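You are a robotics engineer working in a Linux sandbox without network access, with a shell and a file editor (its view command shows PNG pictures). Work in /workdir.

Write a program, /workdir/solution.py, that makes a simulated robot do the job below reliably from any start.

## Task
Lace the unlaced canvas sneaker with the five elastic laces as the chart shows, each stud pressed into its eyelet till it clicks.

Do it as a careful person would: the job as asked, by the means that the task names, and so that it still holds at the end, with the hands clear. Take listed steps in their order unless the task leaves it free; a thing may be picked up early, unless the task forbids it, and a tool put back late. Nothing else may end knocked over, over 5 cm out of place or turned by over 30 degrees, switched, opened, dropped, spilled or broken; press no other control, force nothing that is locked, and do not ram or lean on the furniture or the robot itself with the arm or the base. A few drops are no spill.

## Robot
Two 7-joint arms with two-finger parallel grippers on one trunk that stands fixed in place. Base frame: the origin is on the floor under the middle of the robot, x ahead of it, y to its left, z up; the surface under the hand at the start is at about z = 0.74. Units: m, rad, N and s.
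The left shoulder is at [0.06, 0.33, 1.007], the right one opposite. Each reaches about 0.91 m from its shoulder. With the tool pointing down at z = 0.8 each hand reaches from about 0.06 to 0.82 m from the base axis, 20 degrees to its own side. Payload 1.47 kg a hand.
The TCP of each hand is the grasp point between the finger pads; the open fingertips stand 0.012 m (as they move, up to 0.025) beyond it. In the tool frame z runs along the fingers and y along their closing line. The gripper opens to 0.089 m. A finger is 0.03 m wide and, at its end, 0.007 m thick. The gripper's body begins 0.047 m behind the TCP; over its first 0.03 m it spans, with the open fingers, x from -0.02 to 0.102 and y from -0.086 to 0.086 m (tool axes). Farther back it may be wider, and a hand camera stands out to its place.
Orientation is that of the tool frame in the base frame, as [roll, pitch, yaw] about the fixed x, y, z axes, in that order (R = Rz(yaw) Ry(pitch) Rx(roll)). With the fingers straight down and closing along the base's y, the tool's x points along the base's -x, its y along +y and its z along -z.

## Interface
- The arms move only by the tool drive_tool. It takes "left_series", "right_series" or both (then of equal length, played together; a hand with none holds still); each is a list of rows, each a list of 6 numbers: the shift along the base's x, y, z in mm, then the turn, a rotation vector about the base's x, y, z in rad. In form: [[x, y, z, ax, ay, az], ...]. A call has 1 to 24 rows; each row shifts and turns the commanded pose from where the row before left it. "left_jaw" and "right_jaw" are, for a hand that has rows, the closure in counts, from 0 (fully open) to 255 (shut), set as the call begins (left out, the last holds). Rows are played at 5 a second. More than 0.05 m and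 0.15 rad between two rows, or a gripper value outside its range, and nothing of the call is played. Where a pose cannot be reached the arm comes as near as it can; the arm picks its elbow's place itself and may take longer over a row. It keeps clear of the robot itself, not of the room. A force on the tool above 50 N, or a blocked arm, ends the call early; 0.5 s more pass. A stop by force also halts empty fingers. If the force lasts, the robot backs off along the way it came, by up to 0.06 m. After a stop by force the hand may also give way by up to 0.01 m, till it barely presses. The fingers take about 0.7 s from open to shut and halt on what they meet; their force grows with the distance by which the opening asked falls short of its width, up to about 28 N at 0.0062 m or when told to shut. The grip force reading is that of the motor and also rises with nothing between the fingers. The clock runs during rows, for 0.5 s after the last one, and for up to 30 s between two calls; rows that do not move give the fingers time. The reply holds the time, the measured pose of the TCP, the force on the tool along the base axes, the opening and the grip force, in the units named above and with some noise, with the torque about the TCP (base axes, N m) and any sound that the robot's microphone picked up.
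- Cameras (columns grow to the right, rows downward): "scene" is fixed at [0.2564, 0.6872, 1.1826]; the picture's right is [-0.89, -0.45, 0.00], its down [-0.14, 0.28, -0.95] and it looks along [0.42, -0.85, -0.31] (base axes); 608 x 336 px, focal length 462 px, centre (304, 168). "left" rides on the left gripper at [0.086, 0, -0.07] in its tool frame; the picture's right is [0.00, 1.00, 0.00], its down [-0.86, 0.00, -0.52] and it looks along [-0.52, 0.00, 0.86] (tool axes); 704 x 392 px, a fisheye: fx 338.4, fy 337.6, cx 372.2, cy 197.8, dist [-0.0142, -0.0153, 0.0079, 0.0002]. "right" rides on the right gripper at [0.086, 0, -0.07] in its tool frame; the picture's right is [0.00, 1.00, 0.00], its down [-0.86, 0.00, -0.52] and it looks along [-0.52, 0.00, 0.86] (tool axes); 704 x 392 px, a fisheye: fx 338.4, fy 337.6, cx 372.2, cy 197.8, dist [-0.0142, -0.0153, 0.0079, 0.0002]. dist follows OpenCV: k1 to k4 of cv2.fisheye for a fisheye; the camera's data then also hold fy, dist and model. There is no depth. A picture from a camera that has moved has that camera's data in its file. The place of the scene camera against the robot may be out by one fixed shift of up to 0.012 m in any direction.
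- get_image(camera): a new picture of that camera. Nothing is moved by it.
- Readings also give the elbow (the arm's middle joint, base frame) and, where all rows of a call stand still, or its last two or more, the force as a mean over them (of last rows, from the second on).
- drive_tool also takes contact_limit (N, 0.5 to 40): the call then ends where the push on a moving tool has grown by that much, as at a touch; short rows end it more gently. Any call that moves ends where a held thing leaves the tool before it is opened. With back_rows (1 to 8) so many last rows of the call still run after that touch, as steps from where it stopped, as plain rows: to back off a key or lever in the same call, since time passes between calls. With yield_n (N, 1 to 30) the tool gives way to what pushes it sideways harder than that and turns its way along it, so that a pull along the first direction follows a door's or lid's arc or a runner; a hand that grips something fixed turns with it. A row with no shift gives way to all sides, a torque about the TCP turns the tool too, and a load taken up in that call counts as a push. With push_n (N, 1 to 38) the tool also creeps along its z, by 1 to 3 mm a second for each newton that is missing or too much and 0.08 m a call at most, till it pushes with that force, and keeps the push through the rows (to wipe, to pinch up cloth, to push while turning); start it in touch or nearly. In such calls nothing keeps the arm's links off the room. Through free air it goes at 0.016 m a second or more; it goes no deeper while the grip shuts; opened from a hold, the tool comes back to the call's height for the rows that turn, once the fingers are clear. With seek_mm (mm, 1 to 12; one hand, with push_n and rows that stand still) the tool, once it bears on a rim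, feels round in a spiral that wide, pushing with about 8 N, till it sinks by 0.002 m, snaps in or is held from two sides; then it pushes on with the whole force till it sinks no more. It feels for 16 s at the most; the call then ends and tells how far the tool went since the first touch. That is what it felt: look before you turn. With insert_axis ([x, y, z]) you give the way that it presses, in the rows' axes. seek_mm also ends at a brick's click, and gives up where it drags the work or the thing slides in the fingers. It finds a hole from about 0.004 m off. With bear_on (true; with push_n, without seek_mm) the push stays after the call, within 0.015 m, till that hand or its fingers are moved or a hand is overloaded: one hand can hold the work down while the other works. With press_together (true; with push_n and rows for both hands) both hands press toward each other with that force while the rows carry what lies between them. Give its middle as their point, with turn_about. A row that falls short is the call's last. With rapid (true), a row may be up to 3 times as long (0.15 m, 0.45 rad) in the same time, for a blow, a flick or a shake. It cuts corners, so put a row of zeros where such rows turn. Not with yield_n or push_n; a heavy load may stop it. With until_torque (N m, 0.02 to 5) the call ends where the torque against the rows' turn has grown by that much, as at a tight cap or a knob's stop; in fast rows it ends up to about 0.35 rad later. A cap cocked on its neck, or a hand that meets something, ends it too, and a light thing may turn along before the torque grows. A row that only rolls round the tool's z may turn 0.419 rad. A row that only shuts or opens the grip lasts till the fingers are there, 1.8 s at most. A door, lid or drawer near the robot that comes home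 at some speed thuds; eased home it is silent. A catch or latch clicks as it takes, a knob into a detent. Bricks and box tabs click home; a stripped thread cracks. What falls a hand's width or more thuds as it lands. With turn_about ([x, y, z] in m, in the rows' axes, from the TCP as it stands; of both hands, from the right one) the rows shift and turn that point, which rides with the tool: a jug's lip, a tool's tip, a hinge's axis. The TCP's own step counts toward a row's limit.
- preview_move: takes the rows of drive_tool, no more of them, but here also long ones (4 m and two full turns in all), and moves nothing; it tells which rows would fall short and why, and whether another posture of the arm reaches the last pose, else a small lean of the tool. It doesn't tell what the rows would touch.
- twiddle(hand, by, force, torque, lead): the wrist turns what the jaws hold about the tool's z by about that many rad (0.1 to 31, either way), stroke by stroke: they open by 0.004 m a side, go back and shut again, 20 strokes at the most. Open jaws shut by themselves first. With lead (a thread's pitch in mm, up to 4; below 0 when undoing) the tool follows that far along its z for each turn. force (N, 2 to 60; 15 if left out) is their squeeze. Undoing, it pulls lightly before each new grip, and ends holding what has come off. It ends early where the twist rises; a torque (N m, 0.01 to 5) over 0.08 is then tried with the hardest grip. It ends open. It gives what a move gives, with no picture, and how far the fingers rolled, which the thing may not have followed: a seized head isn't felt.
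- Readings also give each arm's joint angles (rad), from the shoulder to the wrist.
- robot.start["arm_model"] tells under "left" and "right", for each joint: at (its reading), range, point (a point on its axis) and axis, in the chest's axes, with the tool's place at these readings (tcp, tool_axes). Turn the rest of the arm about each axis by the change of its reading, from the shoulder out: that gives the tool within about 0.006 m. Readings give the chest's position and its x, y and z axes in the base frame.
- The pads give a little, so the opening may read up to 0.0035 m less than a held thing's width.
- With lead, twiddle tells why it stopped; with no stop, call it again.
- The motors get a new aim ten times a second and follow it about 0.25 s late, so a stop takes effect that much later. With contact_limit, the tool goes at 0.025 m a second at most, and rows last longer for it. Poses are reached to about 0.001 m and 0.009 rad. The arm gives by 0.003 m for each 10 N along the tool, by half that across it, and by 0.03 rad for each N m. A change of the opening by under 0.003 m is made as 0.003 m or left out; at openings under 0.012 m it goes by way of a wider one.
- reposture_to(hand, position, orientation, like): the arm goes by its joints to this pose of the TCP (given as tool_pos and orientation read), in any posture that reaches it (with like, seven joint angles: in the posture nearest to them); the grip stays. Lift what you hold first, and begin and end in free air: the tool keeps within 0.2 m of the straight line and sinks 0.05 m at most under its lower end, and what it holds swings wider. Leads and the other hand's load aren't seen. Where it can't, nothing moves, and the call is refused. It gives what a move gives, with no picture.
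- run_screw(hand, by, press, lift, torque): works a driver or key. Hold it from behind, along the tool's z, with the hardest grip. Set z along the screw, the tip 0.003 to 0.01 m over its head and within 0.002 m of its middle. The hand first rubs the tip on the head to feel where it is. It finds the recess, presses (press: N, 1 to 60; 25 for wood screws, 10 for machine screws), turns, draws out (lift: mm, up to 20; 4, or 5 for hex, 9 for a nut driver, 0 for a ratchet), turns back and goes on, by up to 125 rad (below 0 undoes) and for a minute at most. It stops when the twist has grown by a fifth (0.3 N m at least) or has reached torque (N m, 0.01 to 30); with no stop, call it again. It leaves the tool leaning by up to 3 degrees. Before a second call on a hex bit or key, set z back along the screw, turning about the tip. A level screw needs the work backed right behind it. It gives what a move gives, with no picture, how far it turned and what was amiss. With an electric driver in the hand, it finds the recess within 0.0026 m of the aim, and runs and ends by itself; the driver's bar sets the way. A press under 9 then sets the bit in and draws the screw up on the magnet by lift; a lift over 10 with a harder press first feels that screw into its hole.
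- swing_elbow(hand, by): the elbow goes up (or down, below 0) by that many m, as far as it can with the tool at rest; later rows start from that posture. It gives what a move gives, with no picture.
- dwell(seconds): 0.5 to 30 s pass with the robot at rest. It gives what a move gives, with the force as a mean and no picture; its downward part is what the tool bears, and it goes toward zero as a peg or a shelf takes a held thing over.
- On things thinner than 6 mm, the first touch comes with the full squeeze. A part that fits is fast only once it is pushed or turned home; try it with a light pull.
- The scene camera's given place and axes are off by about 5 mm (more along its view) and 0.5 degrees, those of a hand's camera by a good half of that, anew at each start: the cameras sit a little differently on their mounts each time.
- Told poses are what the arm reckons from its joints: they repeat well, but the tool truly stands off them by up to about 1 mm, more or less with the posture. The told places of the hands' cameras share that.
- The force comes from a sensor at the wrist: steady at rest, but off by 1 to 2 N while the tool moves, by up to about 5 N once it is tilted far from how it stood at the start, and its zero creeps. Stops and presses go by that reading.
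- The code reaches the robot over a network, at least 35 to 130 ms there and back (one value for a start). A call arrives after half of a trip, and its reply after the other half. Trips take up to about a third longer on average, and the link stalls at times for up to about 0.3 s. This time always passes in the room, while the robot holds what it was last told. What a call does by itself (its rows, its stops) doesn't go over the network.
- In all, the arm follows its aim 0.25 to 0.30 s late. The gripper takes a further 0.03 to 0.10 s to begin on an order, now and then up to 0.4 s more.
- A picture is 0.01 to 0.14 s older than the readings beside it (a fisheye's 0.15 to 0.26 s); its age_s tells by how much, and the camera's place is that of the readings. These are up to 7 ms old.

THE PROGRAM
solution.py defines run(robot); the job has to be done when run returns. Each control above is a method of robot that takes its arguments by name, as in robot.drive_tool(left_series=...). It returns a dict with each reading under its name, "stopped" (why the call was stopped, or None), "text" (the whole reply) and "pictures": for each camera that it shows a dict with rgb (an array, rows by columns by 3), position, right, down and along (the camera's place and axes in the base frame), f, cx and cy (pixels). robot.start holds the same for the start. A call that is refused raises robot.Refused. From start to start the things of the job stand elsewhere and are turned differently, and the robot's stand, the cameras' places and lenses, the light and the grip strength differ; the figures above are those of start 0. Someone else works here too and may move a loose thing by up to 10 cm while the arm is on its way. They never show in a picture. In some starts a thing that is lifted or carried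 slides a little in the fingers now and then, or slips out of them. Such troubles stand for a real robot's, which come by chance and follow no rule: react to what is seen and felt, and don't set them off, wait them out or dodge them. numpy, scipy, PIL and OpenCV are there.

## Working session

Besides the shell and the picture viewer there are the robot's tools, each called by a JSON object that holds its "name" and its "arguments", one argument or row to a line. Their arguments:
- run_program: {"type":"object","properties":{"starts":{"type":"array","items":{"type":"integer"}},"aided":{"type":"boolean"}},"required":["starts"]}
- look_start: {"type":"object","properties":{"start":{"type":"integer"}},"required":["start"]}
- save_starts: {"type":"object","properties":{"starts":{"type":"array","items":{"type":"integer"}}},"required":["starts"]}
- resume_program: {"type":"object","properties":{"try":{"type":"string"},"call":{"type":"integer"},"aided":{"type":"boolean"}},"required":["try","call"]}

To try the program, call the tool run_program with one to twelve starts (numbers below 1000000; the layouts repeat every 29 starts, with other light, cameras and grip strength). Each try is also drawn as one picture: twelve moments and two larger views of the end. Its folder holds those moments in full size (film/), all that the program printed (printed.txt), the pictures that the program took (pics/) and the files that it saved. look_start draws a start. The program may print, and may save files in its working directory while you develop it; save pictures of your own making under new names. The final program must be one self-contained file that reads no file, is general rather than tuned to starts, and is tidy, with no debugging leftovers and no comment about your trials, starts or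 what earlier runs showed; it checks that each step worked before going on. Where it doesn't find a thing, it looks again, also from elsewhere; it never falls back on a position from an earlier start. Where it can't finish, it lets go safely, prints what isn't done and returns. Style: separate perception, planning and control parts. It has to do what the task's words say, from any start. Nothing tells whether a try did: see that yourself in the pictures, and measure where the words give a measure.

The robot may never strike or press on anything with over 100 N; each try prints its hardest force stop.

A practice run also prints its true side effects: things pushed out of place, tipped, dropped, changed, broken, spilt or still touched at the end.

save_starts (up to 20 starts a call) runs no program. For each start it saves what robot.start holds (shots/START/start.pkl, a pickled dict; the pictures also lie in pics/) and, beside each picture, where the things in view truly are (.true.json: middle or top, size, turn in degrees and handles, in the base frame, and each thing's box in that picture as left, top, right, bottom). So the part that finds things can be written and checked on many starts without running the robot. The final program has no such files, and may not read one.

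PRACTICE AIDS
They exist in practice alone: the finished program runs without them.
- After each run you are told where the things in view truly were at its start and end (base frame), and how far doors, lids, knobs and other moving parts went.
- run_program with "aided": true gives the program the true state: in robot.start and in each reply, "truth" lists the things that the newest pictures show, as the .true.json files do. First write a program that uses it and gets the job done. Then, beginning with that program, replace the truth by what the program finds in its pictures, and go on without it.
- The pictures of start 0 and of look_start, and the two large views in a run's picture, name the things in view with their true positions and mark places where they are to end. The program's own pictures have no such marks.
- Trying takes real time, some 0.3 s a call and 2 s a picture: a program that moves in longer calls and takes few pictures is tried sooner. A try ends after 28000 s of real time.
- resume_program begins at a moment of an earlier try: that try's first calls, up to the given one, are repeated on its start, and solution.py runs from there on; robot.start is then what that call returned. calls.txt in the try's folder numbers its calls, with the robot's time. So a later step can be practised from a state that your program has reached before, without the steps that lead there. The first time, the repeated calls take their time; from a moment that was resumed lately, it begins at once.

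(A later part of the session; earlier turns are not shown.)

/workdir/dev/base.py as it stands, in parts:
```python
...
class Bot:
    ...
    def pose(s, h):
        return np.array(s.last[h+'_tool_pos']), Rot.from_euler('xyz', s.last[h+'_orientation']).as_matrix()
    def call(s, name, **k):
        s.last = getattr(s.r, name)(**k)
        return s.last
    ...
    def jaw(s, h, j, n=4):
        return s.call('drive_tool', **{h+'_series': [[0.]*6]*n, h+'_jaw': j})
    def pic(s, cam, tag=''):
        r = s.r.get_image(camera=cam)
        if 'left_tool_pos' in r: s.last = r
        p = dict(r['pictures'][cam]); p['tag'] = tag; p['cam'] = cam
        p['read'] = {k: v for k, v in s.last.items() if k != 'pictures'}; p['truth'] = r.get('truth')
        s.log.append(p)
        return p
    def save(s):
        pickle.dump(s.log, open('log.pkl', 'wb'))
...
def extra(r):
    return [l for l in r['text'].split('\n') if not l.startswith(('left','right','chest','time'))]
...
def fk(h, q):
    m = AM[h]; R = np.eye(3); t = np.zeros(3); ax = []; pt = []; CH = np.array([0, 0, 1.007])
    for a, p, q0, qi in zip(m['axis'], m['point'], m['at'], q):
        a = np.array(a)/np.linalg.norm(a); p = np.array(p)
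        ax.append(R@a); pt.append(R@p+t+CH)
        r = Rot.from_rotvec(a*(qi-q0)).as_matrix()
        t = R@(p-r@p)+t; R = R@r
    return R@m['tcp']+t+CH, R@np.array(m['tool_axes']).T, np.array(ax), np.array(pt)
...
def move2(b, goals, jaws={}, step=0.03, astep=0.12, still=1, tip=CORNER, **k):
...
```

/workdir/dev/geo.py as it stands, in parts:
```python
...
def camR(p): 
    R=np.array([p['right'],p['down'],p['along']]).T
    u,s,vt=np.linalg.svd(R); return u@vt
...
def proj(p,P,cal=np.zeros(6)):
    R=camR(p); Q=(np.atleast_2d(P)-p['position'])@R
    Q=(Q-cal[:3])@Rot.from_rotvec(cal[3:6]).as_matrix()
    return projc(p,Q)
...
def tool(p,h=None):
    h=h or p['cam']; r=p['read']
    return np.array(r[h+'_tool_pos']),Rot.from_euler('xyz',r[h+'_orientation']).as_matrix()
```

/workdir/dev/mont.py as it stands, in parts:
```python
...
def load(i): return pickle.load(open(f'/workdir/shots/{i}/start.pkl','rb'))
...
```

```bash
cd /workdir && cat dev/sheet.py && python3 dev/sheet.py runs/012_start28/log.pkl "[0,1,2]" "cols=2,scale=1"
```

```text
import sys,pickle,cv2,numpy as np
def sheet(logf, idx, out='/workdir/dev/z.png', cols=2, scale=1.4, crop=None):
    L=pickle.load(open(logf,'rb')) if isinstance(logf,str) else logf
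    ims=[]
    for i in idx:
        if i>=len(L): break
        im=L[i]['rgb'][:,:,::-1]
        if im.shape[1]!=704: im=cv2.resize(im,(704,392))
        if crop: im=im[crop[1]:crop[3],crop[0]:crop[2]]
        im=cv2.resize(im,None,fx=scale,fy=scale,interpolation=cv2.INTER_CUBIC)
        cv2.putText(im,f"{i} {L[i].get('tag','')}",(5,22),0,0.7,(0,255,255),2)
        ims.append(im)
    while len(ims)%cols: ims.append(np.zeros_like(ims[0]))
    cv2.imwrite(out,np.vstack([np.hstack(ims[k:k+cols]) for k in range(0,len(ims),cols)]))
if __name__=='__main__':
    a=sys.argv
    idx=eval(a[2]); kw=eval('dict('+(a[3] if len(a)>3 else '')+')')
    sheet(a[1],idx,**kw)
```

View /workdir/dev/z.png

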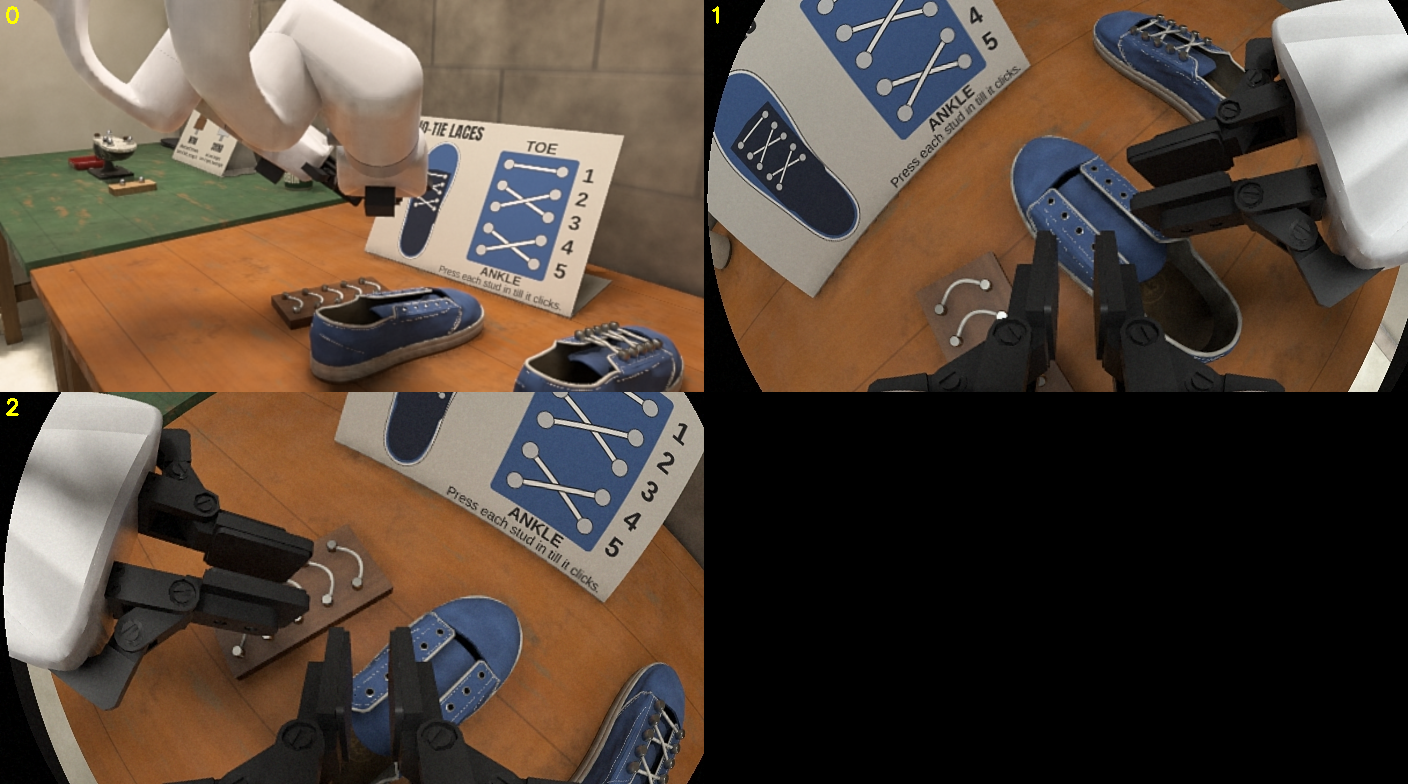

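```bash
cd /workdir && cat dev/mont.py | head -20; ls shots/0 shots/0/pics; python3 - <<'EOF'
import json,glob,pickle,numpy as np
out={}
for i in range(29):
    T={}
    for f in glob.glob(f'shots/{i}/pics/*.true.json'):
        d=json.load(open(f))
        things=d if isinstance(d,list) else d.get('things',d)
        for t in things:
            T.setdefault(t['name'],[]).append(t)
    if i==0: print({k:v[0] for k,v in T.items()})
    s=T['unlaced canvas sneaker'][0] if 'unlaced canvas sneaker' in T else None
    st={tuple(t['centre']) for t in T['lace stud']}
    h=T.get('lace holder',[None])[0]
    print(i,s and (s['centre'],s.get('turn',s.get('yaw'))),h and (h['centre'],h.get('turn',h.get('yaw'))),len(st))
EOF
```

```text
import pickle,cv2,numpy as np,sys
def load(i): return pickle.load(open(f'/workdir/shots/{i}/start.pkl','rb'))
if __name__=='__main__':
  for cam in ['scene','right','left']:
    for b in range(0,29,12):
        ims=[]
        for i in range(b,min(b+12,29)):
            im=load(i)['pictures'][cam]['rgb'][:,:,::-1].copy()
            cv2.putText(im,str(i),(5,25),0,0.9,(0,255,255),2)
            ims.append(im)
        while len(ims)%3: ims.append(np.zeros_like(ims[0]))
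        cv2.imwrite(f'/workdir/dev/m_{cam}_{b}.jpg',np.vstack([np.hstack(ims[k:k+3]) for k in range(0,len(ims),3)]))
shots/0:
pics
start.pkl

shots/0/pics:
000_left.json
000_left.png
000_left.true.json
000_right.json
000_right.png
000_right.true.json
000_scene.json
000_scene.png
000_scene.true.json
{'elastic lace': {'name': 'elastic lace', 'centre': [0.585, 0.051, 0.758], 'corners': [[0.586, 0.03, 0.758], [0.582, 0.068, 0.758], [0.571, 0.075, 0.759], [0.58, 0.024, 0.759]], 'top_z': 0.759, 'box': [292, 261, 304, 274]}, 'lace stud': {'name': 'lace stud', 'centre': [0.571, 0.075, 0.757], 'size': [0.012, 0.012, 0.017], 'yaw': -80.0, 'tilt': 0, 'foot_top_z': [0.748, 0.766], 'box': [295, 271, 302, 279]}, 'unlaced canvas sneaker': {'name': 'unlaced canvas sneaker', 'centre': [0.707, -0.128, 0.781], 'size': [0.104, 0.282, 0.082], 'yaw': -106.0, 'tilt': 0, 'foot_top_z': [0.74, 0.822], 'box': [238, 188, 341, 247]}}
0 ([0.707, -0.128, 0.781], -106.0) None 10
1 ([0.662, -0.073, 0.781], -83.0) None 10
2 ([0.648, -0.087, 0.781], -72.0) ([0.698, 0.104, 0.748], -96.0) 8
3 None ([0.72, 0.117, 0.748], -60.0) 10
4 ([0.653, -0.092, 0.781], -78.0) None 10
5 ([0.637, -0.097, 0.781], -112.0) None 10
6 ([0.678, -0.114, 0.781], -85.0) None 10
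7 None ([0.625, 0.094, 0.748], -124.0) 10
8 ([0.668, -0.056, 0.781], -86.0) None 10
9 ([0.684, -0.093, 0.781], -96.0) None 10
10 None ([0.571, 0.073, 0.748], -78.0) 10
11 None ([0.719, 0.111, 0.748], -102.0) 10
12 None ([0.632, 0.094, 0.748], -97.0) 10
13 None ([0.684, 0.107, 0.748], -121.0) 10
14 ([0.67, -0.046, 0.781], -91.0) None 10
15 ([0.632, -0.117, 0.781], -117.0) ([0.664, 0.071, 0.748], -94.0) 9
16 ([0.656, -0.129, 0.781], -93.0) None 10
17 ([0.674, -0.13, 0.781], -112.0) ([0.718, 0.068, 0.748], -89.0) 7
18 None ([0.709, 0.096, 0.748], -90.0) 9
19 None ([0.623, 0.082, 0.748], -108.0) 10
20 None ([0.614, 0.083, 0.748], -62.0) 10
21 ([0.673, -0.108, 0.781], -103.0) None 10
22 ([0.65, -0.098, 0.781], -90.0) None 10
23 ([0.69, -0.074, 0.781], -94.0) None 10
24 ([0.646, -0.07, 0.781], -100.0) None 10
25 None ([0.556, 0.076, 0.748], -57.0) 10
26 ([0.632, -0.109, 0.781], -110.0) None 5
27 None None 10
28 ([0.642, -0.074, 0.781], -95.0) ([0.644, 0.078, 0.748], -103.0) 10
```

```bash
cd /workdir && cat > dev/hand.py <<'EOF'
import numpy as np, itertools
def boxes(gap=0.0136):
    g=gap*500
    B=[(-15,15,g+7,11.5,24.5),(-15,15,g+14,-18,11.5),(-13,13,g+27,-32,-18),(-13,13,57,-62,-32),
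       (-24,24,55,-90,-50),(-37,37,50,-150,-90),(-60,-33,22,-119,-78),(70,110,19,-102,-58),(30,80,8,-128,-85),(-40,40,40,-290,-150)]
    return np.array([[[x0,-y,z0],[x1,y,z1]] for x0,x1,y,z0,z1 in B])/1000
EOF
cat > dev/ov.py <<'EOF'
import sys; sys.path.insert(0,'/workdir/dev')
from geo import *; from hand import *
L=pickle.load(open('/workdir/runs/012_start28/log.pkl','rb'))
ims=[]
for p in L:
    S=2
    im=cv2.resize(p['rgb'][:,:,::-1],None,fx=S,fy=S,interpolation=cv2.INTER_CUBIC)
    im=(255*(im/255.)**0.6).astype(np.uint8)
    for h in ('left','right'):
        if h==p['cam']: continue
        t,R=tool(p,h)
        for lo,hi in boxes():
            C=np.array(list(itertools.product(*zip(lo,hi))))
            for i in range(8):
                for j in range(i):
                    if np.sum(C[i]!=C[j])==1:
                        P=t+np.linspace(C[i],C[j],8)@R.T
                        Q=(P-p['position'])@camR(p)
                        if (Q[:,2]/np.linalg.norm(Q,axis=1)).min()<0.3: continue
                        cv2.polylines(im,[(proj(p,P)*S+0.5).astype(np.int32)],False,(0,255,0),1)
    ims.append(im)
a=ims[0][100:500,300:1000]; b=ims[1][0:784,708:1408]; c=ims[2][0:784,0:700]
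cv2.imwrite('/workdir/dev/z.png',np.vstack([np.hstack([b,c]),np.hstack([a,a*0])]))
EOF
python3 dev/ov.py
```

```text
(no output)
```

View /workdir/dev/z.png

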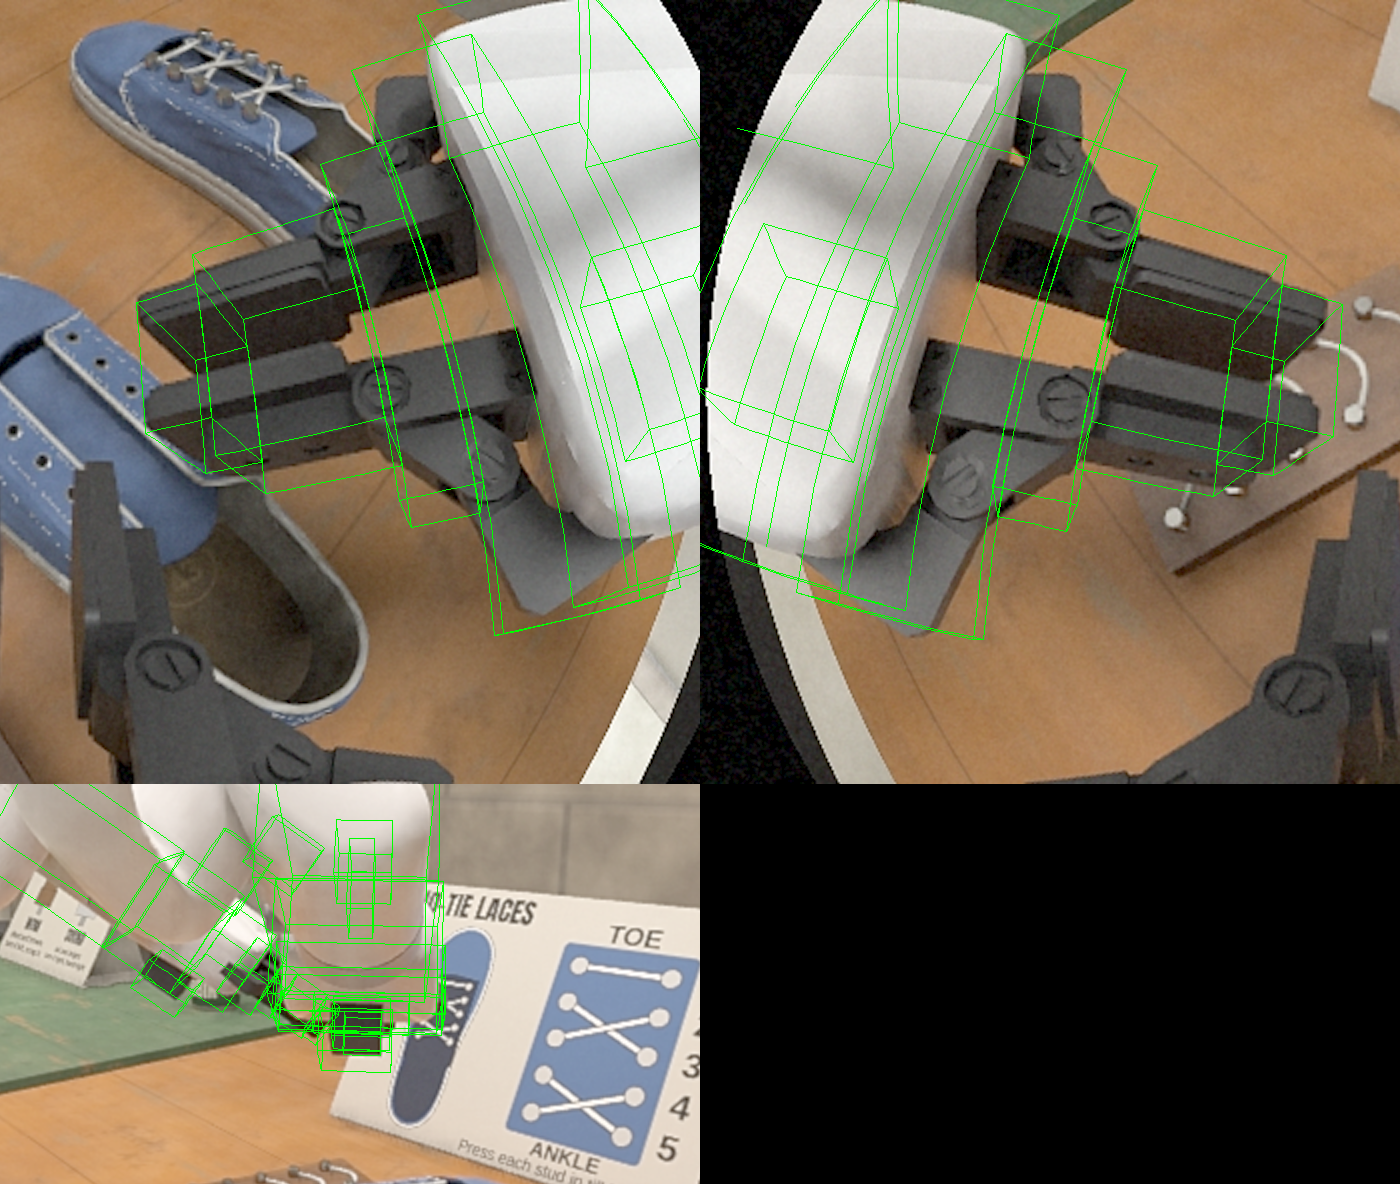

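```bash
cd /workdir && cat > dev/study.py <<'EOF'
import sys; sys.path.insert(0,'/workdir/dev')
import numpy as np, itertools
from scipy.spatial.transform import Rotation as Rot
from hand import boxes
D=np.pi/180
def unit(v): v=np.asarray(v,float); return v/np.linalg.norm(v)
def Rz(a): return Rot.from_rotvec([0,0,a]).as_matrix()
def work(psi, lam, n=(0, 0, 1.)):
    n = unit(n); u = np.array([np.cos(psi), np.sin(psi), 0]); u = unit(u-n*(u@n))
    z = -np.cos(lam)*n+np.sin(lam)*u; x = np.sin(lam)*n+np.cos(lam)*u
    return np.c_[x, np.cross(z, x), z]
CORNER=np.array([-0.015,0,0.0245])
B=boxes(0.018)-CORNER
def pts(B,step=0.02):
    P=[]
    for lo,hi in B:
        ax=[np.linspace(l,h,max(2,int(np.ceil((h-l)/step))+1)) for l,h in zip(lo,hi)]
        G=np.array(list(itertools.product(*ax)))
        k=((np.abs(G-lo)<1e-9)|(np.abs(G-hi)<1e-9)).sum(1)
        P.append(G[k>=2])
    return np.vstack(P)
HP=pts(B); HB=pts(B[2:])
def dist(P,B):
    d=np.maximum(B[None,:,0]-P[:,None],P[:,None]-B[None,:,1])
    return (np.linalg.norm(np.maximum(d,0),axis=2)+np.minimum(d.max(2),0)).min()
def hh(pa,Ra,pb,Rb):
    return min(dist((HP@Ra.T+pa-pb)@Rb,B),dist((HP@Rb.T+pb-pa)@Ra,B))
SHOE=np.array([[[-141,-52,0],[141,52,38]],[[-141,-45,0],[80,45,55]],[[-141,-42,0],[-30,42,82]],[[-30,-33,0],[66,33,75]]])/1000
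def hs(p,R,c,a,P=HP): return dist((P@R.T+p-c)@Rz(a),SHOE)
SH={'left':np.array([0.06,0.33,1.007]),'right':np.array([0.06,-0.33,1.007])}
def reach(h,p,R):
    q=p-R@CORNER-0.247*R[:,2]-SH[h]; a=q@R[:,2]; b=np.sqrt(q@q-a*a)
    return np.hypot(a,b-0.076)
def eyelet(c,a,row,side):
    return c+Rz(a)@[0.0592-0.01927*row,side*0.0252,0.0576+0.00307*row], Rz(a)@unit([np.tan(9*D),side*np.tan(8*D),1])
if __name__=='__main__':
    print(len(HP))
    for lam in (45,48,52,55,60):
        print('lam',lam)
        for spread in (70,80,90,100,110,120,140,160):
            o=[]
            for mid in (0,-20,-40):
                p=np.array([0,0.026,0]); 
                o.append(hh(p,work((mid-spread/2)*D,lam*D),-p,work((mid+spread/2)*D,lam*D)))
            c=np.zeros(3)
            for rl,rr in ((0,0),(1,2)):
              for mid in (0,-15):
                (pl,nl),(pr,nr)=eyelet(c,0,rl,1),eyelet(c,0,rr,-1)
                o.append(hh(pl,work((mid-spread/2)*D,lam*D,nl),pr,work((mid+spread/2)*D,lam*D,nr)))
            print('  ',spread,(np.array(o)*1000).round(0))
    for lam in (48,55):
      for (x,y,a) in [(0.71,-0.13,-16),(0.71,-0.13,18),(0.69,-0.13,-27),(0.63,-0.045,0),(0.76,-0.18,0),(0.8,-0.13,0)]:
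        c=np.array([x,y,0.74]); a*=D
        for h,side in (('left',1),('right',-1)):
            p,n=eyelet(c,a,0,side)
            print(lam,x,y,round(a/D),h,[round(reach(h,p,work(-side*psi*D,lam*D,n)),3) for psi in (0,15,30,45,60,75)])
EOF
python3 dev/study.py
```

```text
320
lam 45
   70 [-7. -7. -4. -0.  7. 10.  3.]
   80 [-7. -3. -1.  5.  8. 11.  9.]
   90 [-9. -2.  3.  4.  9. 11.  8.]
   100 [-10.  -4.  -1.   4.  10.  12.   8.]
   110 [-11.  -6.  -4.   4.  10.  13.   8.]
   120 [-10.  -7.  -6.   4.   9.  13.   8.]
   140 [-6. -9. -8.  6.  9. 12. 10.]
   160 [ -5. -10.  -7.   9.  10.  13.  13.]
lam 48
   70 [-6. -4. -5.  2.  9. 12.  6.]
   80 [-3.  4.  1.  7. 10. 12. 11.]
   90 [-3.  5.  8.  6. 10. 13. 10.]
   100 [-3.  4.  7.  6. 11. 14. 10.]
   110 [-3.  2.  4.  6. 11. 15. 10.]
   120 [-3.  1.  1.  6. 11. 15. 10.]
   140 [-1.  0. -1.  8. 11. 14. 12.]
   160 [ 1.  1. -3. 12. 12. 15. 16.]
lam 52
   70 [-4. -1. -2.  6. 11. 14. 10.]
   80 [-0.  6.  5.  9. 12. 14. 13.]
   90 [ 3.  6. 10.  9. 12. 15. 12.]
   100 [ 3.  8. 10.  9. 13. 16. 12.]
   110 [ 3.  9. 11.  9. 14. 18. 13.]
   120 [ 4. 10. 10.  9. 14. 18. 13.]
   140 [ 6.  9.  6. 12. 14. 18. 15.]
   160 [10. 10.  4. 15. 16. 19. 19.]
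lam 55
   70 [-2.  2.  0.  9. 13. 15. 13.]
   80 [ 4.  7.  7. 11. 13. 16. 15.]
   90 [ 5.  8. 12. 11. 14. 17. 14.]
   100 [ 5.  9. 12. 11. 15. 18. 14.]
   110 [ 5. 11. 12. 11. 16. 20. 15.]
   120 [ 6. 12. 12. 12. 16. 20. 16.]
   140 [ 9. 11.  8. 14. 17. 20. 18.]
   160 [13. 12.  6. 18. 19. 21. 22.]
lam 60
   70 [-0.  7.  4. 14. 15. 18. 17.]
   80 [ 8.  9. 11. 14. 16. 19. 18.]
   90 [ 8. 10. 14. 14. 17. 20. 18.]
   100 [ 8. 12. 15. 14. 19. 21. 18.]
   110 [ 9. 14. 15. 15. 19. 23. 19.]
   120 [10. 15. 15. 16. 20. 24. 20.]
   140 [13. 15. 12. 19. 21. 24. 22.]
   160 [17. 17. 10. 23. 23. 26. 26.]
48 0.71 -0.13 -16 left [np.float64(0.644), np.float64(0.627), np.float64(0.621), np.float64(0.627), np.float64(0.644), np.float64(0.672)]
48 0.71 -0.13 -16 right [np.float64(0.491), np.float64(0.49), np.float64(0.499), np.float64(0.52), np.float64(0.553), np.float64(0.597)]
48 0.71 -0.13 18 left [np.float64(0.593), np.float64(0.58), np.float64(0.576), np.float64(0.582), np.float64(0.599), np.float64(0.628)]
48 0.71 -0.13 18 right [np.float64(0.529), np.float64(0.524), np.float64(0.532), np.float64(0.551), np.float64(0.583), np.float64(0.625)]
48 0.69 -0.13 -27 left [np.float64(0.642), np.float64(0.623), np.float64(0.616), np.float64(0.62), np.float64(0.636), np.float64(0.664)]
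48 0.69 -0.13 -27 right [np.float64(0.457), np.float64(0.456), np.float64(0.465), np.float64(0.486), np.float64(0.519), np.float64(0.563)]
48 0.63 -0.045 0 left [np.float64(0.507), np.float64(0.494), np.float64(0.492), np.float64(0.5), np.float64(0.52), np.float64(0.552)]
48 0.63 -0.045 0 right [np.float64(0.464), np.float64(0.456), np.float64(0.458), np.float64(0.471), np.float64(0.498), np.float64(0.535)]
48 0.76 -0.18 0 left [np.float64(0.691), np.float64(0.674), np.float64(0.67), np.float64(0.675), np.float64(0.69), np.float64(0.718)]
48 0.76 -0.18 0 right [np.float64(0.55), np.float64(0.551), np.float64(0.562), np.float64(0.586), np.float64(0.622), np.float64(0.666)]
48 0.8 -0.13 0 left [np.float64(0.696), np.float64(0.683), np.float64(0.681), np.float64(0.689), np.float64(0.708), np.float64(0.738)]
48 0.8 -0.13 0 right [np.float64(0.599), np.float64(0.597), np.float64(0.606), np.float64(0.627), np.float64(0.66), np.float64(0.703)]
55 0.71 -0.13 -16 left [np.float64(0.629), np.float64(0.611), np.float64(0.606), np.float64(0.611), np.float64(0.628), np.float64(0.659)]
55 0.71 -0.13 -16 right [np.float64(0.478), np.float64(0.477), np.float64(0.485), np.float64(0.507), np.float64(0.544), np.float64(0.592)]
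55 0.71 -0.13 18 left [np.float64(0.581), np.float64(0.569), np.float64(0.566), np.float64(0.571), np.float64(0.588), np.float64(0.619)]
55 0.71 -0.13 18 right [np.float64(0.512), np.float64(0.507), np.float64(0.515), np.float64(0.535), np.float64(0.57), np.float64(0.616)]
55 0.69 -0.13 -27 left [np.float64(0.626), np.float64(0.606), np.float64(0.599), np.float64(0.603), np.float64(0.62), np.float64(0.65)]
55 0.69 -0.13 -27 right [np.float64(0.446), np.float64(0.445), np.float64(0.453), np.float64(0.474), np.float64(0.511), np.float64(0.56)]
55 0.63 -0.045 0 left [np.float64(0.494), np.float64(0.481), np.float64(0.479), np.float64(0.486), np.float64(0.507), np.float64(0.542)]
55 0.63 -0.045 0 right [np.float64(0.45), np.float64(0.442), np.float64(0.444), np.float64(0.457), np.float64(0.485), np.float64(0.527)]
55 0.76 -0.18 0 left [np.float64(0.677), np.float64(0.661), np.float64(0.656), np.float64(0.661), np.float64(0.677), np.float64(0.707)]
55 0.76 -0.18 0 right [np.float64(0.534), np.float64(0.535), np.float64(0.546), np.float64(0.572), np.float64(0.611), np.float64(0.661)]
55 0.8 -0.13 0 left [np.float64(0.682), np.float64(0.669), np.float64(0.667), np.float64(0.674), np.float64(0.694), np.float64(0.727)]
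55 0.8 -0.13 0 right [np.float64(0.583), np.float64(0.581), np.float64(0.59), np.float64(0.612), np.float64(0.648), np.float64(0.696)]
```

```bash
cd /workdir && cat > dev/two.py <<'EOF'
HANDS = ('left', 'right'); SIDE = {'left': 1, 'right': -1}
UP = np.array([0, 0, 1.])
def tip(b, h):
    p, R = b.pose(h); return p+R@CORNER
def settle(b, goals, tries=3):
    for k in range(tries):
        err = {h: np.linalg.norm(tip(b, h)-p) for h, (p, R) in goals.items()}
        if max(err.values()) < 0.00025: break
        move2(b, goals, step=0.005, still=3)
    print('   settle', k, {h: ((tip(b, h)-p)*1000).round(2).tolist() for h, (p, R) in goals.items()})
def eyelet(c, a, row, side):
    return c+Rz(a)@[0.0592-0.01927*row, side*0.0252-0.001, 0.0576+0.00307*row], Rz(a)@unit([np.tan(9*D), side*np.tan(8*D), 1])
def comp(h, q):
    p, R, ax, pt = fk(h, q); J = np.cross(ax, p+R@CORNER-pt).T
    return J@np.diag([0.8, 0.76, 1.05, 1.2, 4.0, 2.25, 2])@J.T+R@np.diag([0.14, 0.14, 0.33])@R.T
def push(b, h, n, F, dz, m=6):
    d = -comp(h, b.last[h+'_joint angles'])@n*F-n*dz
    b.call('drive_tool', **{h+'_series': [list(d/m)+[0, 0, 0]]*m+[[0]*6]*2})
    return d
def rep(b, h, tag, e, n, F0=0, pic=False):
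    R = b.pose(h)[1]; u = unit(R[:, 2]-n*(R[:, 2]@n)); M = np.c_[u, np.cross(n, u), n]
    p1 = M.T@(tip(b, h)-e)*1000; F = M.T@(np.array(b.last[h+'_wrist_force'])-F0)
    print(h, tag, b.last['time_s'], p1.round(1), F.round(1), b.last[h+'_finger_gap'], b.last[h+'_grasp_force'], extra(b.last), end=' ')
    if pic:
        b.pic(pic, tag)
        for t in b.log[-1]['truth']:
            if 'stud' in t['name'] and np.linalg.norm(t['centre']-e-n*0.005) < 0.02: print((M.T@(t['centre']-e)*1000).round(1), t['tilt'], end=' ')
    print()
    return p1, F
OTHER = {'left': 'right', 'right': 'left'}
EOF
cat > dev/e11.py <<'EOF'
def run(robot):
    b = Bot(robot); LAM = 55*D
    try:
        hc = np.array([0.644, 0.078, 0.756]); ha = -13*D
        sc = np.array([0.642, -0.074, 0.74]); sa = -5*D
        stud = {'left': np.array([0.5768, 0.1205, 0.756]), 'right': np.array([0.5651, 0.0698, 0.756])}
        Rp = {'left': work(-80*D, LAM), 'right': work(15*D, LAM)}
        move2(b, {'left': (np.array([0.52, 0.24, 0.98]), work(-120*D, 10*D)), 'right': (np.array([0.52, -0.2, 0.96]), work(100*D, 10*D))}, {'left': 195, 'right': 195})
        move2(b, {h: (stud[h]+[0, 0.03*SIDE[h], 0.12], Rp[h]) for h in HANDS})
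        g = {h: (stud[h]+[0, 0, 0.025], Rp[h]) for h in HANDS}
        move2(b, g, still=3); settle(b, g)
        for h in HANDS: b.pic(h, 'above')
        g = {h: (stud[h]+[0, 0, 0.003], Rp[h]) for h in HANDS}
        move2(b, g, step=0.008, still=3); settle(b, g)
        for h in HANDS: rep(b, h, 'down', stud[h], UP, pic=h)
        b.call('drive_tool', left_series=[[0]*6]*4, right_series=[[0]*6]*4, left_jaw=255, right_jaw=255)
        for h in HANDS: rep(b, h, 'shut', stud[h], UP, pic=h)
        g = {h: (stud[h]+[0, 0, 0.025], Rp[h]) for h in HANDS}
        move2(b, g, step=0.005, still=3)
        for h in HANDS: rep(b, h, 'lift', stud[h]+[0, 0, 0.022], UP, pic=h)
        move2(b, {h: (stud[h]+[0, 0, 0.11], Rp[h]) for h in HANDS})
        E = {h: eyelet(sc, sa, 0, SIDE[h]) for h in HANDS}
        Rs = {h: work(sa-SIDE[h]*45*D, LAM, E[h][1]) for h in HANDS}
        move2(b, {h: (E[h][0]+[0, 0, 0.06], Rs[h]) for h in HANDS}, step=0.02, astep=0.08)
        g = {h: (E[h][0]+E[h][1]*0.016, Rs[h]) for h in HANDS}
        move2(b, g, step=0.01, still=3); settle(b, g)
        for h in HANDS: rep(b, h, 'over', *E[h], pic=h)
        b.pic('scene')
        print(b.last['text'])
    finally:
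        b.save()
EOF
cat dev/base.py dev/two.py dev/e11.py > solution.py
```

```text
(no output)
```

{"name": "run_program", "arguments": {
  "starts": [28],
  "aided": true
}}

```text
start 28: the program ran to its end; ended at 36 s after 29 calls; force stops 0; side effects: tieless lace a is still touched; tieless lace b is still touched; picture: runs/013_start28/film.png
truly, at the start (base frame, m): elastic lace middle [0.581, 0.093, 0.758]; lace stud middle [0.577, 0.121, 0.757], turned -103.0 degrees; lace stud middle [0.565, 0.07, 0.757], turned -103.0 degrees; elastic lace middle [0.614, 0.085, 0.758]; lace stud middle [0.61, 0.113, 0.757], turned -103.0 degrees; lace stud middle [0.598, 0.062, 0.757], turned -103.0 degrees; elastic lace middle [0.647, 0.077, 0.758]; lace stud middle [0.644, 0.105, 0.757], turned -103.0 degrees; lace stud middle [0.631, 0.054, 0.757], turned -103.0 degrees; elastic lace middle [0.68, 0.069, 0.758]; lace stud middle [0.677, 0.097, 0.757], turned -103.0 degrees; lace stud middle [0.665, 0.046, 0.757], turned -103.0 degrees; lace stud middle [0.71, 0.089, 0.757], turned -103.0 degrees; lace stud middle [0.698, 0.038, 0.757], turned -103.0 degrees; unlaced canvas sneaker middle [0.642, -0.074, 0.781], turned -95.0 degrees; lace holder middle [0.644, 0.078, 0.748], turned -103.0 degrees
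truly, at the end (base frame, m): elastic lace middle [0.704, -0.081, 0.804]; lace stud middle [0.706, -0.054, 0.811], turned -73.0 degrees; lace stud middle [0.701, -0.108, 0.811], turned -79.0 degrees; elastic lace middle [0.614, 0.085, 0.758]; lace stud middle [0.61, 0.113, 0.757], turned -103.0 degrees; lace stud middle [0.598, 0.062, 0.757], turned -103.0 degrees; elastic lace middle [0.647, 0.077, 0.758]; lace stud middle [0.643, 0.105, 0.757], turned -103.0 degrees; lace stud middle [0.632, 0.054, 0.757], turned -103.0 degrees; elastic lace middle [0.68, 0.069, 0.758]; lace stud middle [0.677, 0.097, 0.757], turned -103.0 degrees; lace stud middle [0.71, 0.089, 0.757], turned -103.0 degrees; unlaced canvas sneaker middle [0.642, -0.074, 0.781], turned -95.0 degrees; lace holder middle [0.644, 0.078, 0.748], turned -103.0 degrees; laced canvas sneaker middle [0.74, -0.311, 0.781], turned -94.0 degrees; lacing chart middle [0.961, 0.035, 0.873], turned -82.0 degrees
   settle 2 {'left': [0.25, 0.17, 0.2], 'right': [0.77, 0.61, -0.17]}
   settle 2 {'left': [0.15, 0.25, 0.2], 'right': [-0.76, -0.38, 0.24]}
left down 19.9 [-0.2  0.2  3.2] [ 0.2 -0.2  1. ] 0.0208 0.1 [] [-0.5  0.3  1. ] 0 
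right down 19.9 [-0.8 -0.2  3.2] [0.1 0.2 0.4] 0.0208 0.0 [] [-0.   0.2  1. ] 0 
left shut 21.9 [-0.2  0.2  3.1] [ 0.  -0.3  1.1] 0.0116 28.4 [] [0.5 0.1 1. ] 0 
right shut 21.9 [-0.8 -0.2  3.1] [0.1 0.3 0.5] 0.0116 27.8 [] [ 0.7 -1.   2. ] 5 
left lift 24.4 [ 0.1 -0.2  3.1] [-0.1 -0.3  0.8] 0.0116 28.6 [] [0.5 0.1 1. ] 0 
right lift 24.4 [ 0.5 -0.1  2.7] [0.1 0.1 0.2] 0.0116 27.9 [] [ 1.6 -1.3  1. ] 5 
   settle 2 {'left': [0.27, -0.25, -0.5], 'right': [-0.63, -0.15, 0.15]}
left over 36.0 [ 0.4  0.1 15.5] [ 0.2 -0.6  0.4] 0.0116 27.8 [] [ 0.9  0.1 13.7] 12 
right over 36.0 [-0.6  0.3 16.1] [0.3 0.3 0. ] 0.0116 27.6 [] [-0.2 -0.7 13.9] 16 
time_s: 36.0
left_tool_pos: [0.7028, -0.0412, 0.8386]
left_orientation: [2.794, -0.925, -0.584]
left_wrist_force: [-0.3, -0.5, 0.5]
left_mean force: [-0.29, -0.34, 0.54]
left_torque: [0.1, 0.02, 0.08]
left_finger_gap: 0.0116
left_grasp_force: 27.8
left_joint angles: [0.958, 0.901, -0.689, 1.564, 1.995, 0.78, -1.669]
left_elbow: [0.2339, 0.141, 1.157]
right_tool_pos: [0.6954, -0.119, 0.8394]
right_orientation: [-2.803, -0.913, 0.426]
right_wrist_force: [0.0, 0.4, 0.1]
right_mean force: [-0.02, 0.19, 0.08]
right_torque: [-0.05, -0.01, -0.04]
right_finger_gap: 0.0116
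right_grasp_force: 27.6
right_joint angles: [-0.641, 1.009, 0.874, 1.925, -0.871, -0.157, 0.03]
right_elbow: [0.297, -0.4567, 1.135]
left joints allow a turn about the tool's z of: [2.094, -4.712]
right joints allow a turn about the tool's z of: [5.061, -3.491]
chest position: [0.0001, -0.0001, 1.007]
chest axes: [[1.0, 0.0, 0.0], [0.0, 1.0, 0.0], [0.0, 0.0, 1.0]]
```

```bash
cd /workdir && python3 dev/sheet.py runs/013_start28/log.pkl "[0,1,2,3,4,5,6,7,8,9]" "crop=(150,80,600,340),scale=1.5,cols=2"; cat runs/013_start28/calls.txt | cut -c1-150
```

```text
1 3.3 s drive_tool
2 6.9 s drive_tool
3 9.0 s drive_tool
4 10.5 s drive_tool
5 11.9 s drive_tool
6 13.4 s drive_tool
7 13.5 s get_image
8 13.6 s get_image
9 15.5 s drive_tool
10 17.0 s drive_tool
11 18.5 s drive_tool
12 19.9 s drive_tool
13 20.0 s get_image
14 20.2 s get_image
15 21.9 s drive_tool
16 22.0 s get_image
17 22.1 s get_image
18 24.4 s drive_tool
19 24.5 s get_image
20 24.6 s get_image
21 26.1 s drive_tool
22 29.4 s drive_tool
23 31.6 s drive_tool
24 33.1 s drive_tool
25 34.6 s drive_tool
26 36.0 s drive_tool
27 36.2 s get_image
28 36.3 s get_image
29 36.4 s get_image
```

View /workdir/dev/z.png

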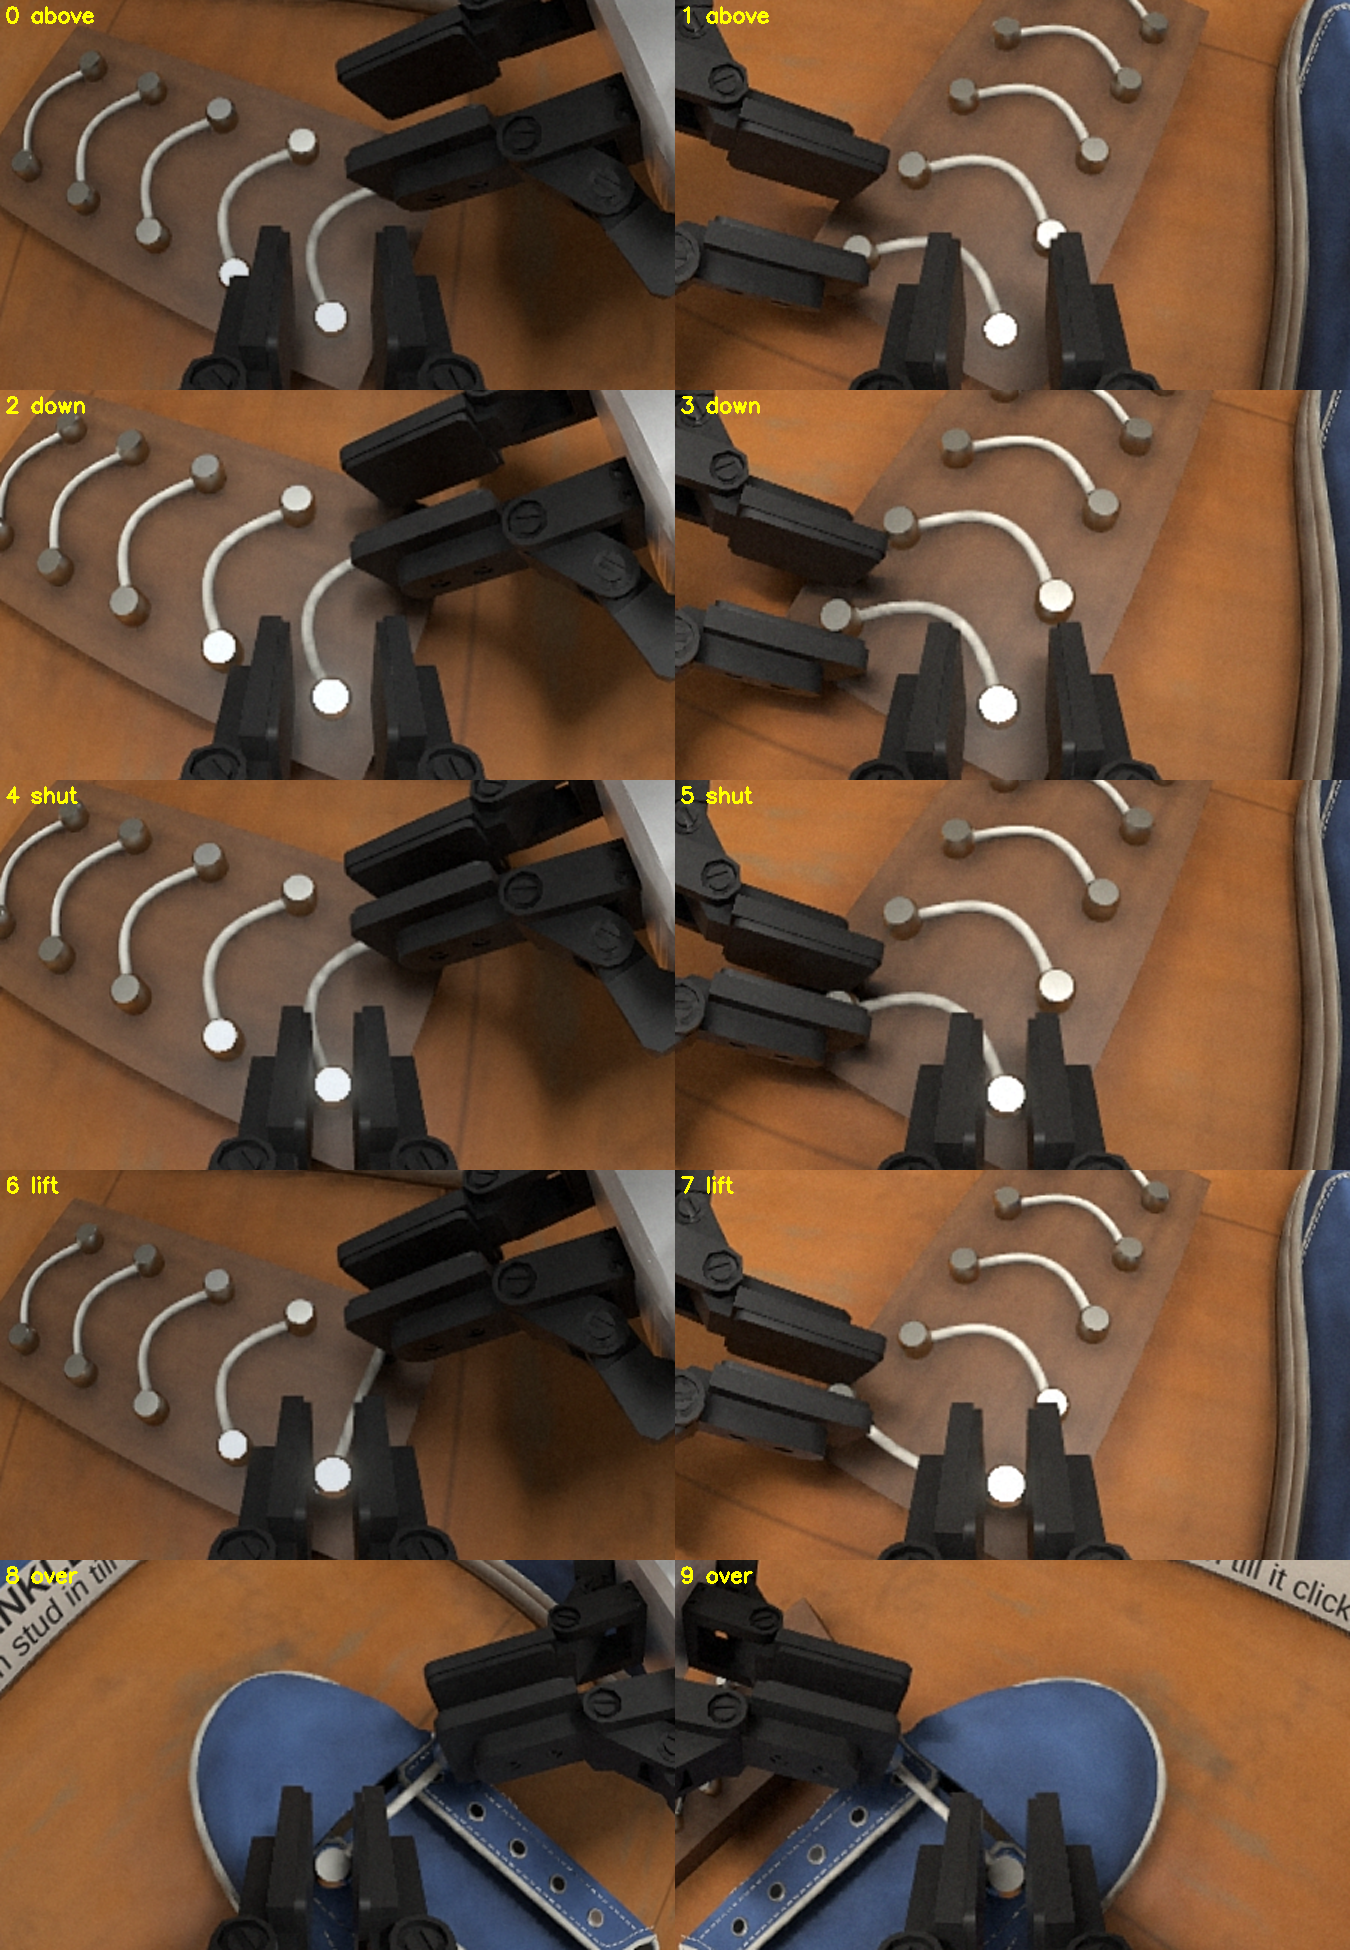

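```bash
cd /workdir && cat > dev/e12.py <<'EOF'
def run(robot):
    b = Bot(robot); LAM = 55*D
    try:
        b.call('dwell', seconds=0.5)
        sc = np.array([0.642, -0.074, 0.74]); sa = -5*D
        E = {h: eyelet(sc, sa, 0, SIDE[h]) for h in HANDS}
        Rs = {h: work(sa-SIDE[h]*45*D, LAM, E[h][1]) for h in HANDS}
        for h in HANDS:
            e, n = E[h]; R = Rs[h]
            g = {h: (e+n*0.013, R)}
            move2(b, g, step=0.005, still=3); settle(b, g)
            F0 = np.array(b.last[h+'_wrist_force'])
            rep(b, h, 'start', e, n, F0, h)
            d = push(b, h, n, 0, 2); rep(b, h, 'touch', e, n, F0, h)
            for k in range(4):
                d += push(b, h, n, 3, 0.75, 2); rep(b, h, 'set', e, n, F0, h if k % 2 else False)
            b.call('drive_tool', **{h+'_series': [list(-(d+n*5)/4)+[0, 0, 0]]*4+[[0]*6]*2}); rep(b, h, 'relax', e, n, F0, h)
            b.jaw(h, 203); rep(b, h, 'open', e, n, F0, h)
            move2(b, {h: (e+n*0.022, R)}, step=0.005); b.jaw(h, 255); rep(b, h, 'shut', e, n, F0)
            g = {h: (e+n*0.0165, R)}
            move2(b, g, step=0.005, still=3); settle(b, g); rep(b, h, 'above', e, n, F0, OTHER[h])
            for k in range(12):
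                push(b, h, n, 3, 0.75, 2); p, F = rep(b, h, k, e, n, F0, OTHER[h] if k % 3 == 2 else False)
                if b.last['stopped'] or F[2] > 38 or 'heard' in b.last['text']: break
            move2(b, {h: (e+n*0.03, R)}, step=0.005); b.jaw(h, 200); rep(b, h, 'away', e, n, F0, h)
    finally:
        b.save()
EOF
cat dev/base.py dev/two.py dev/e12.py > solution.py
```

```text
(no output)
```

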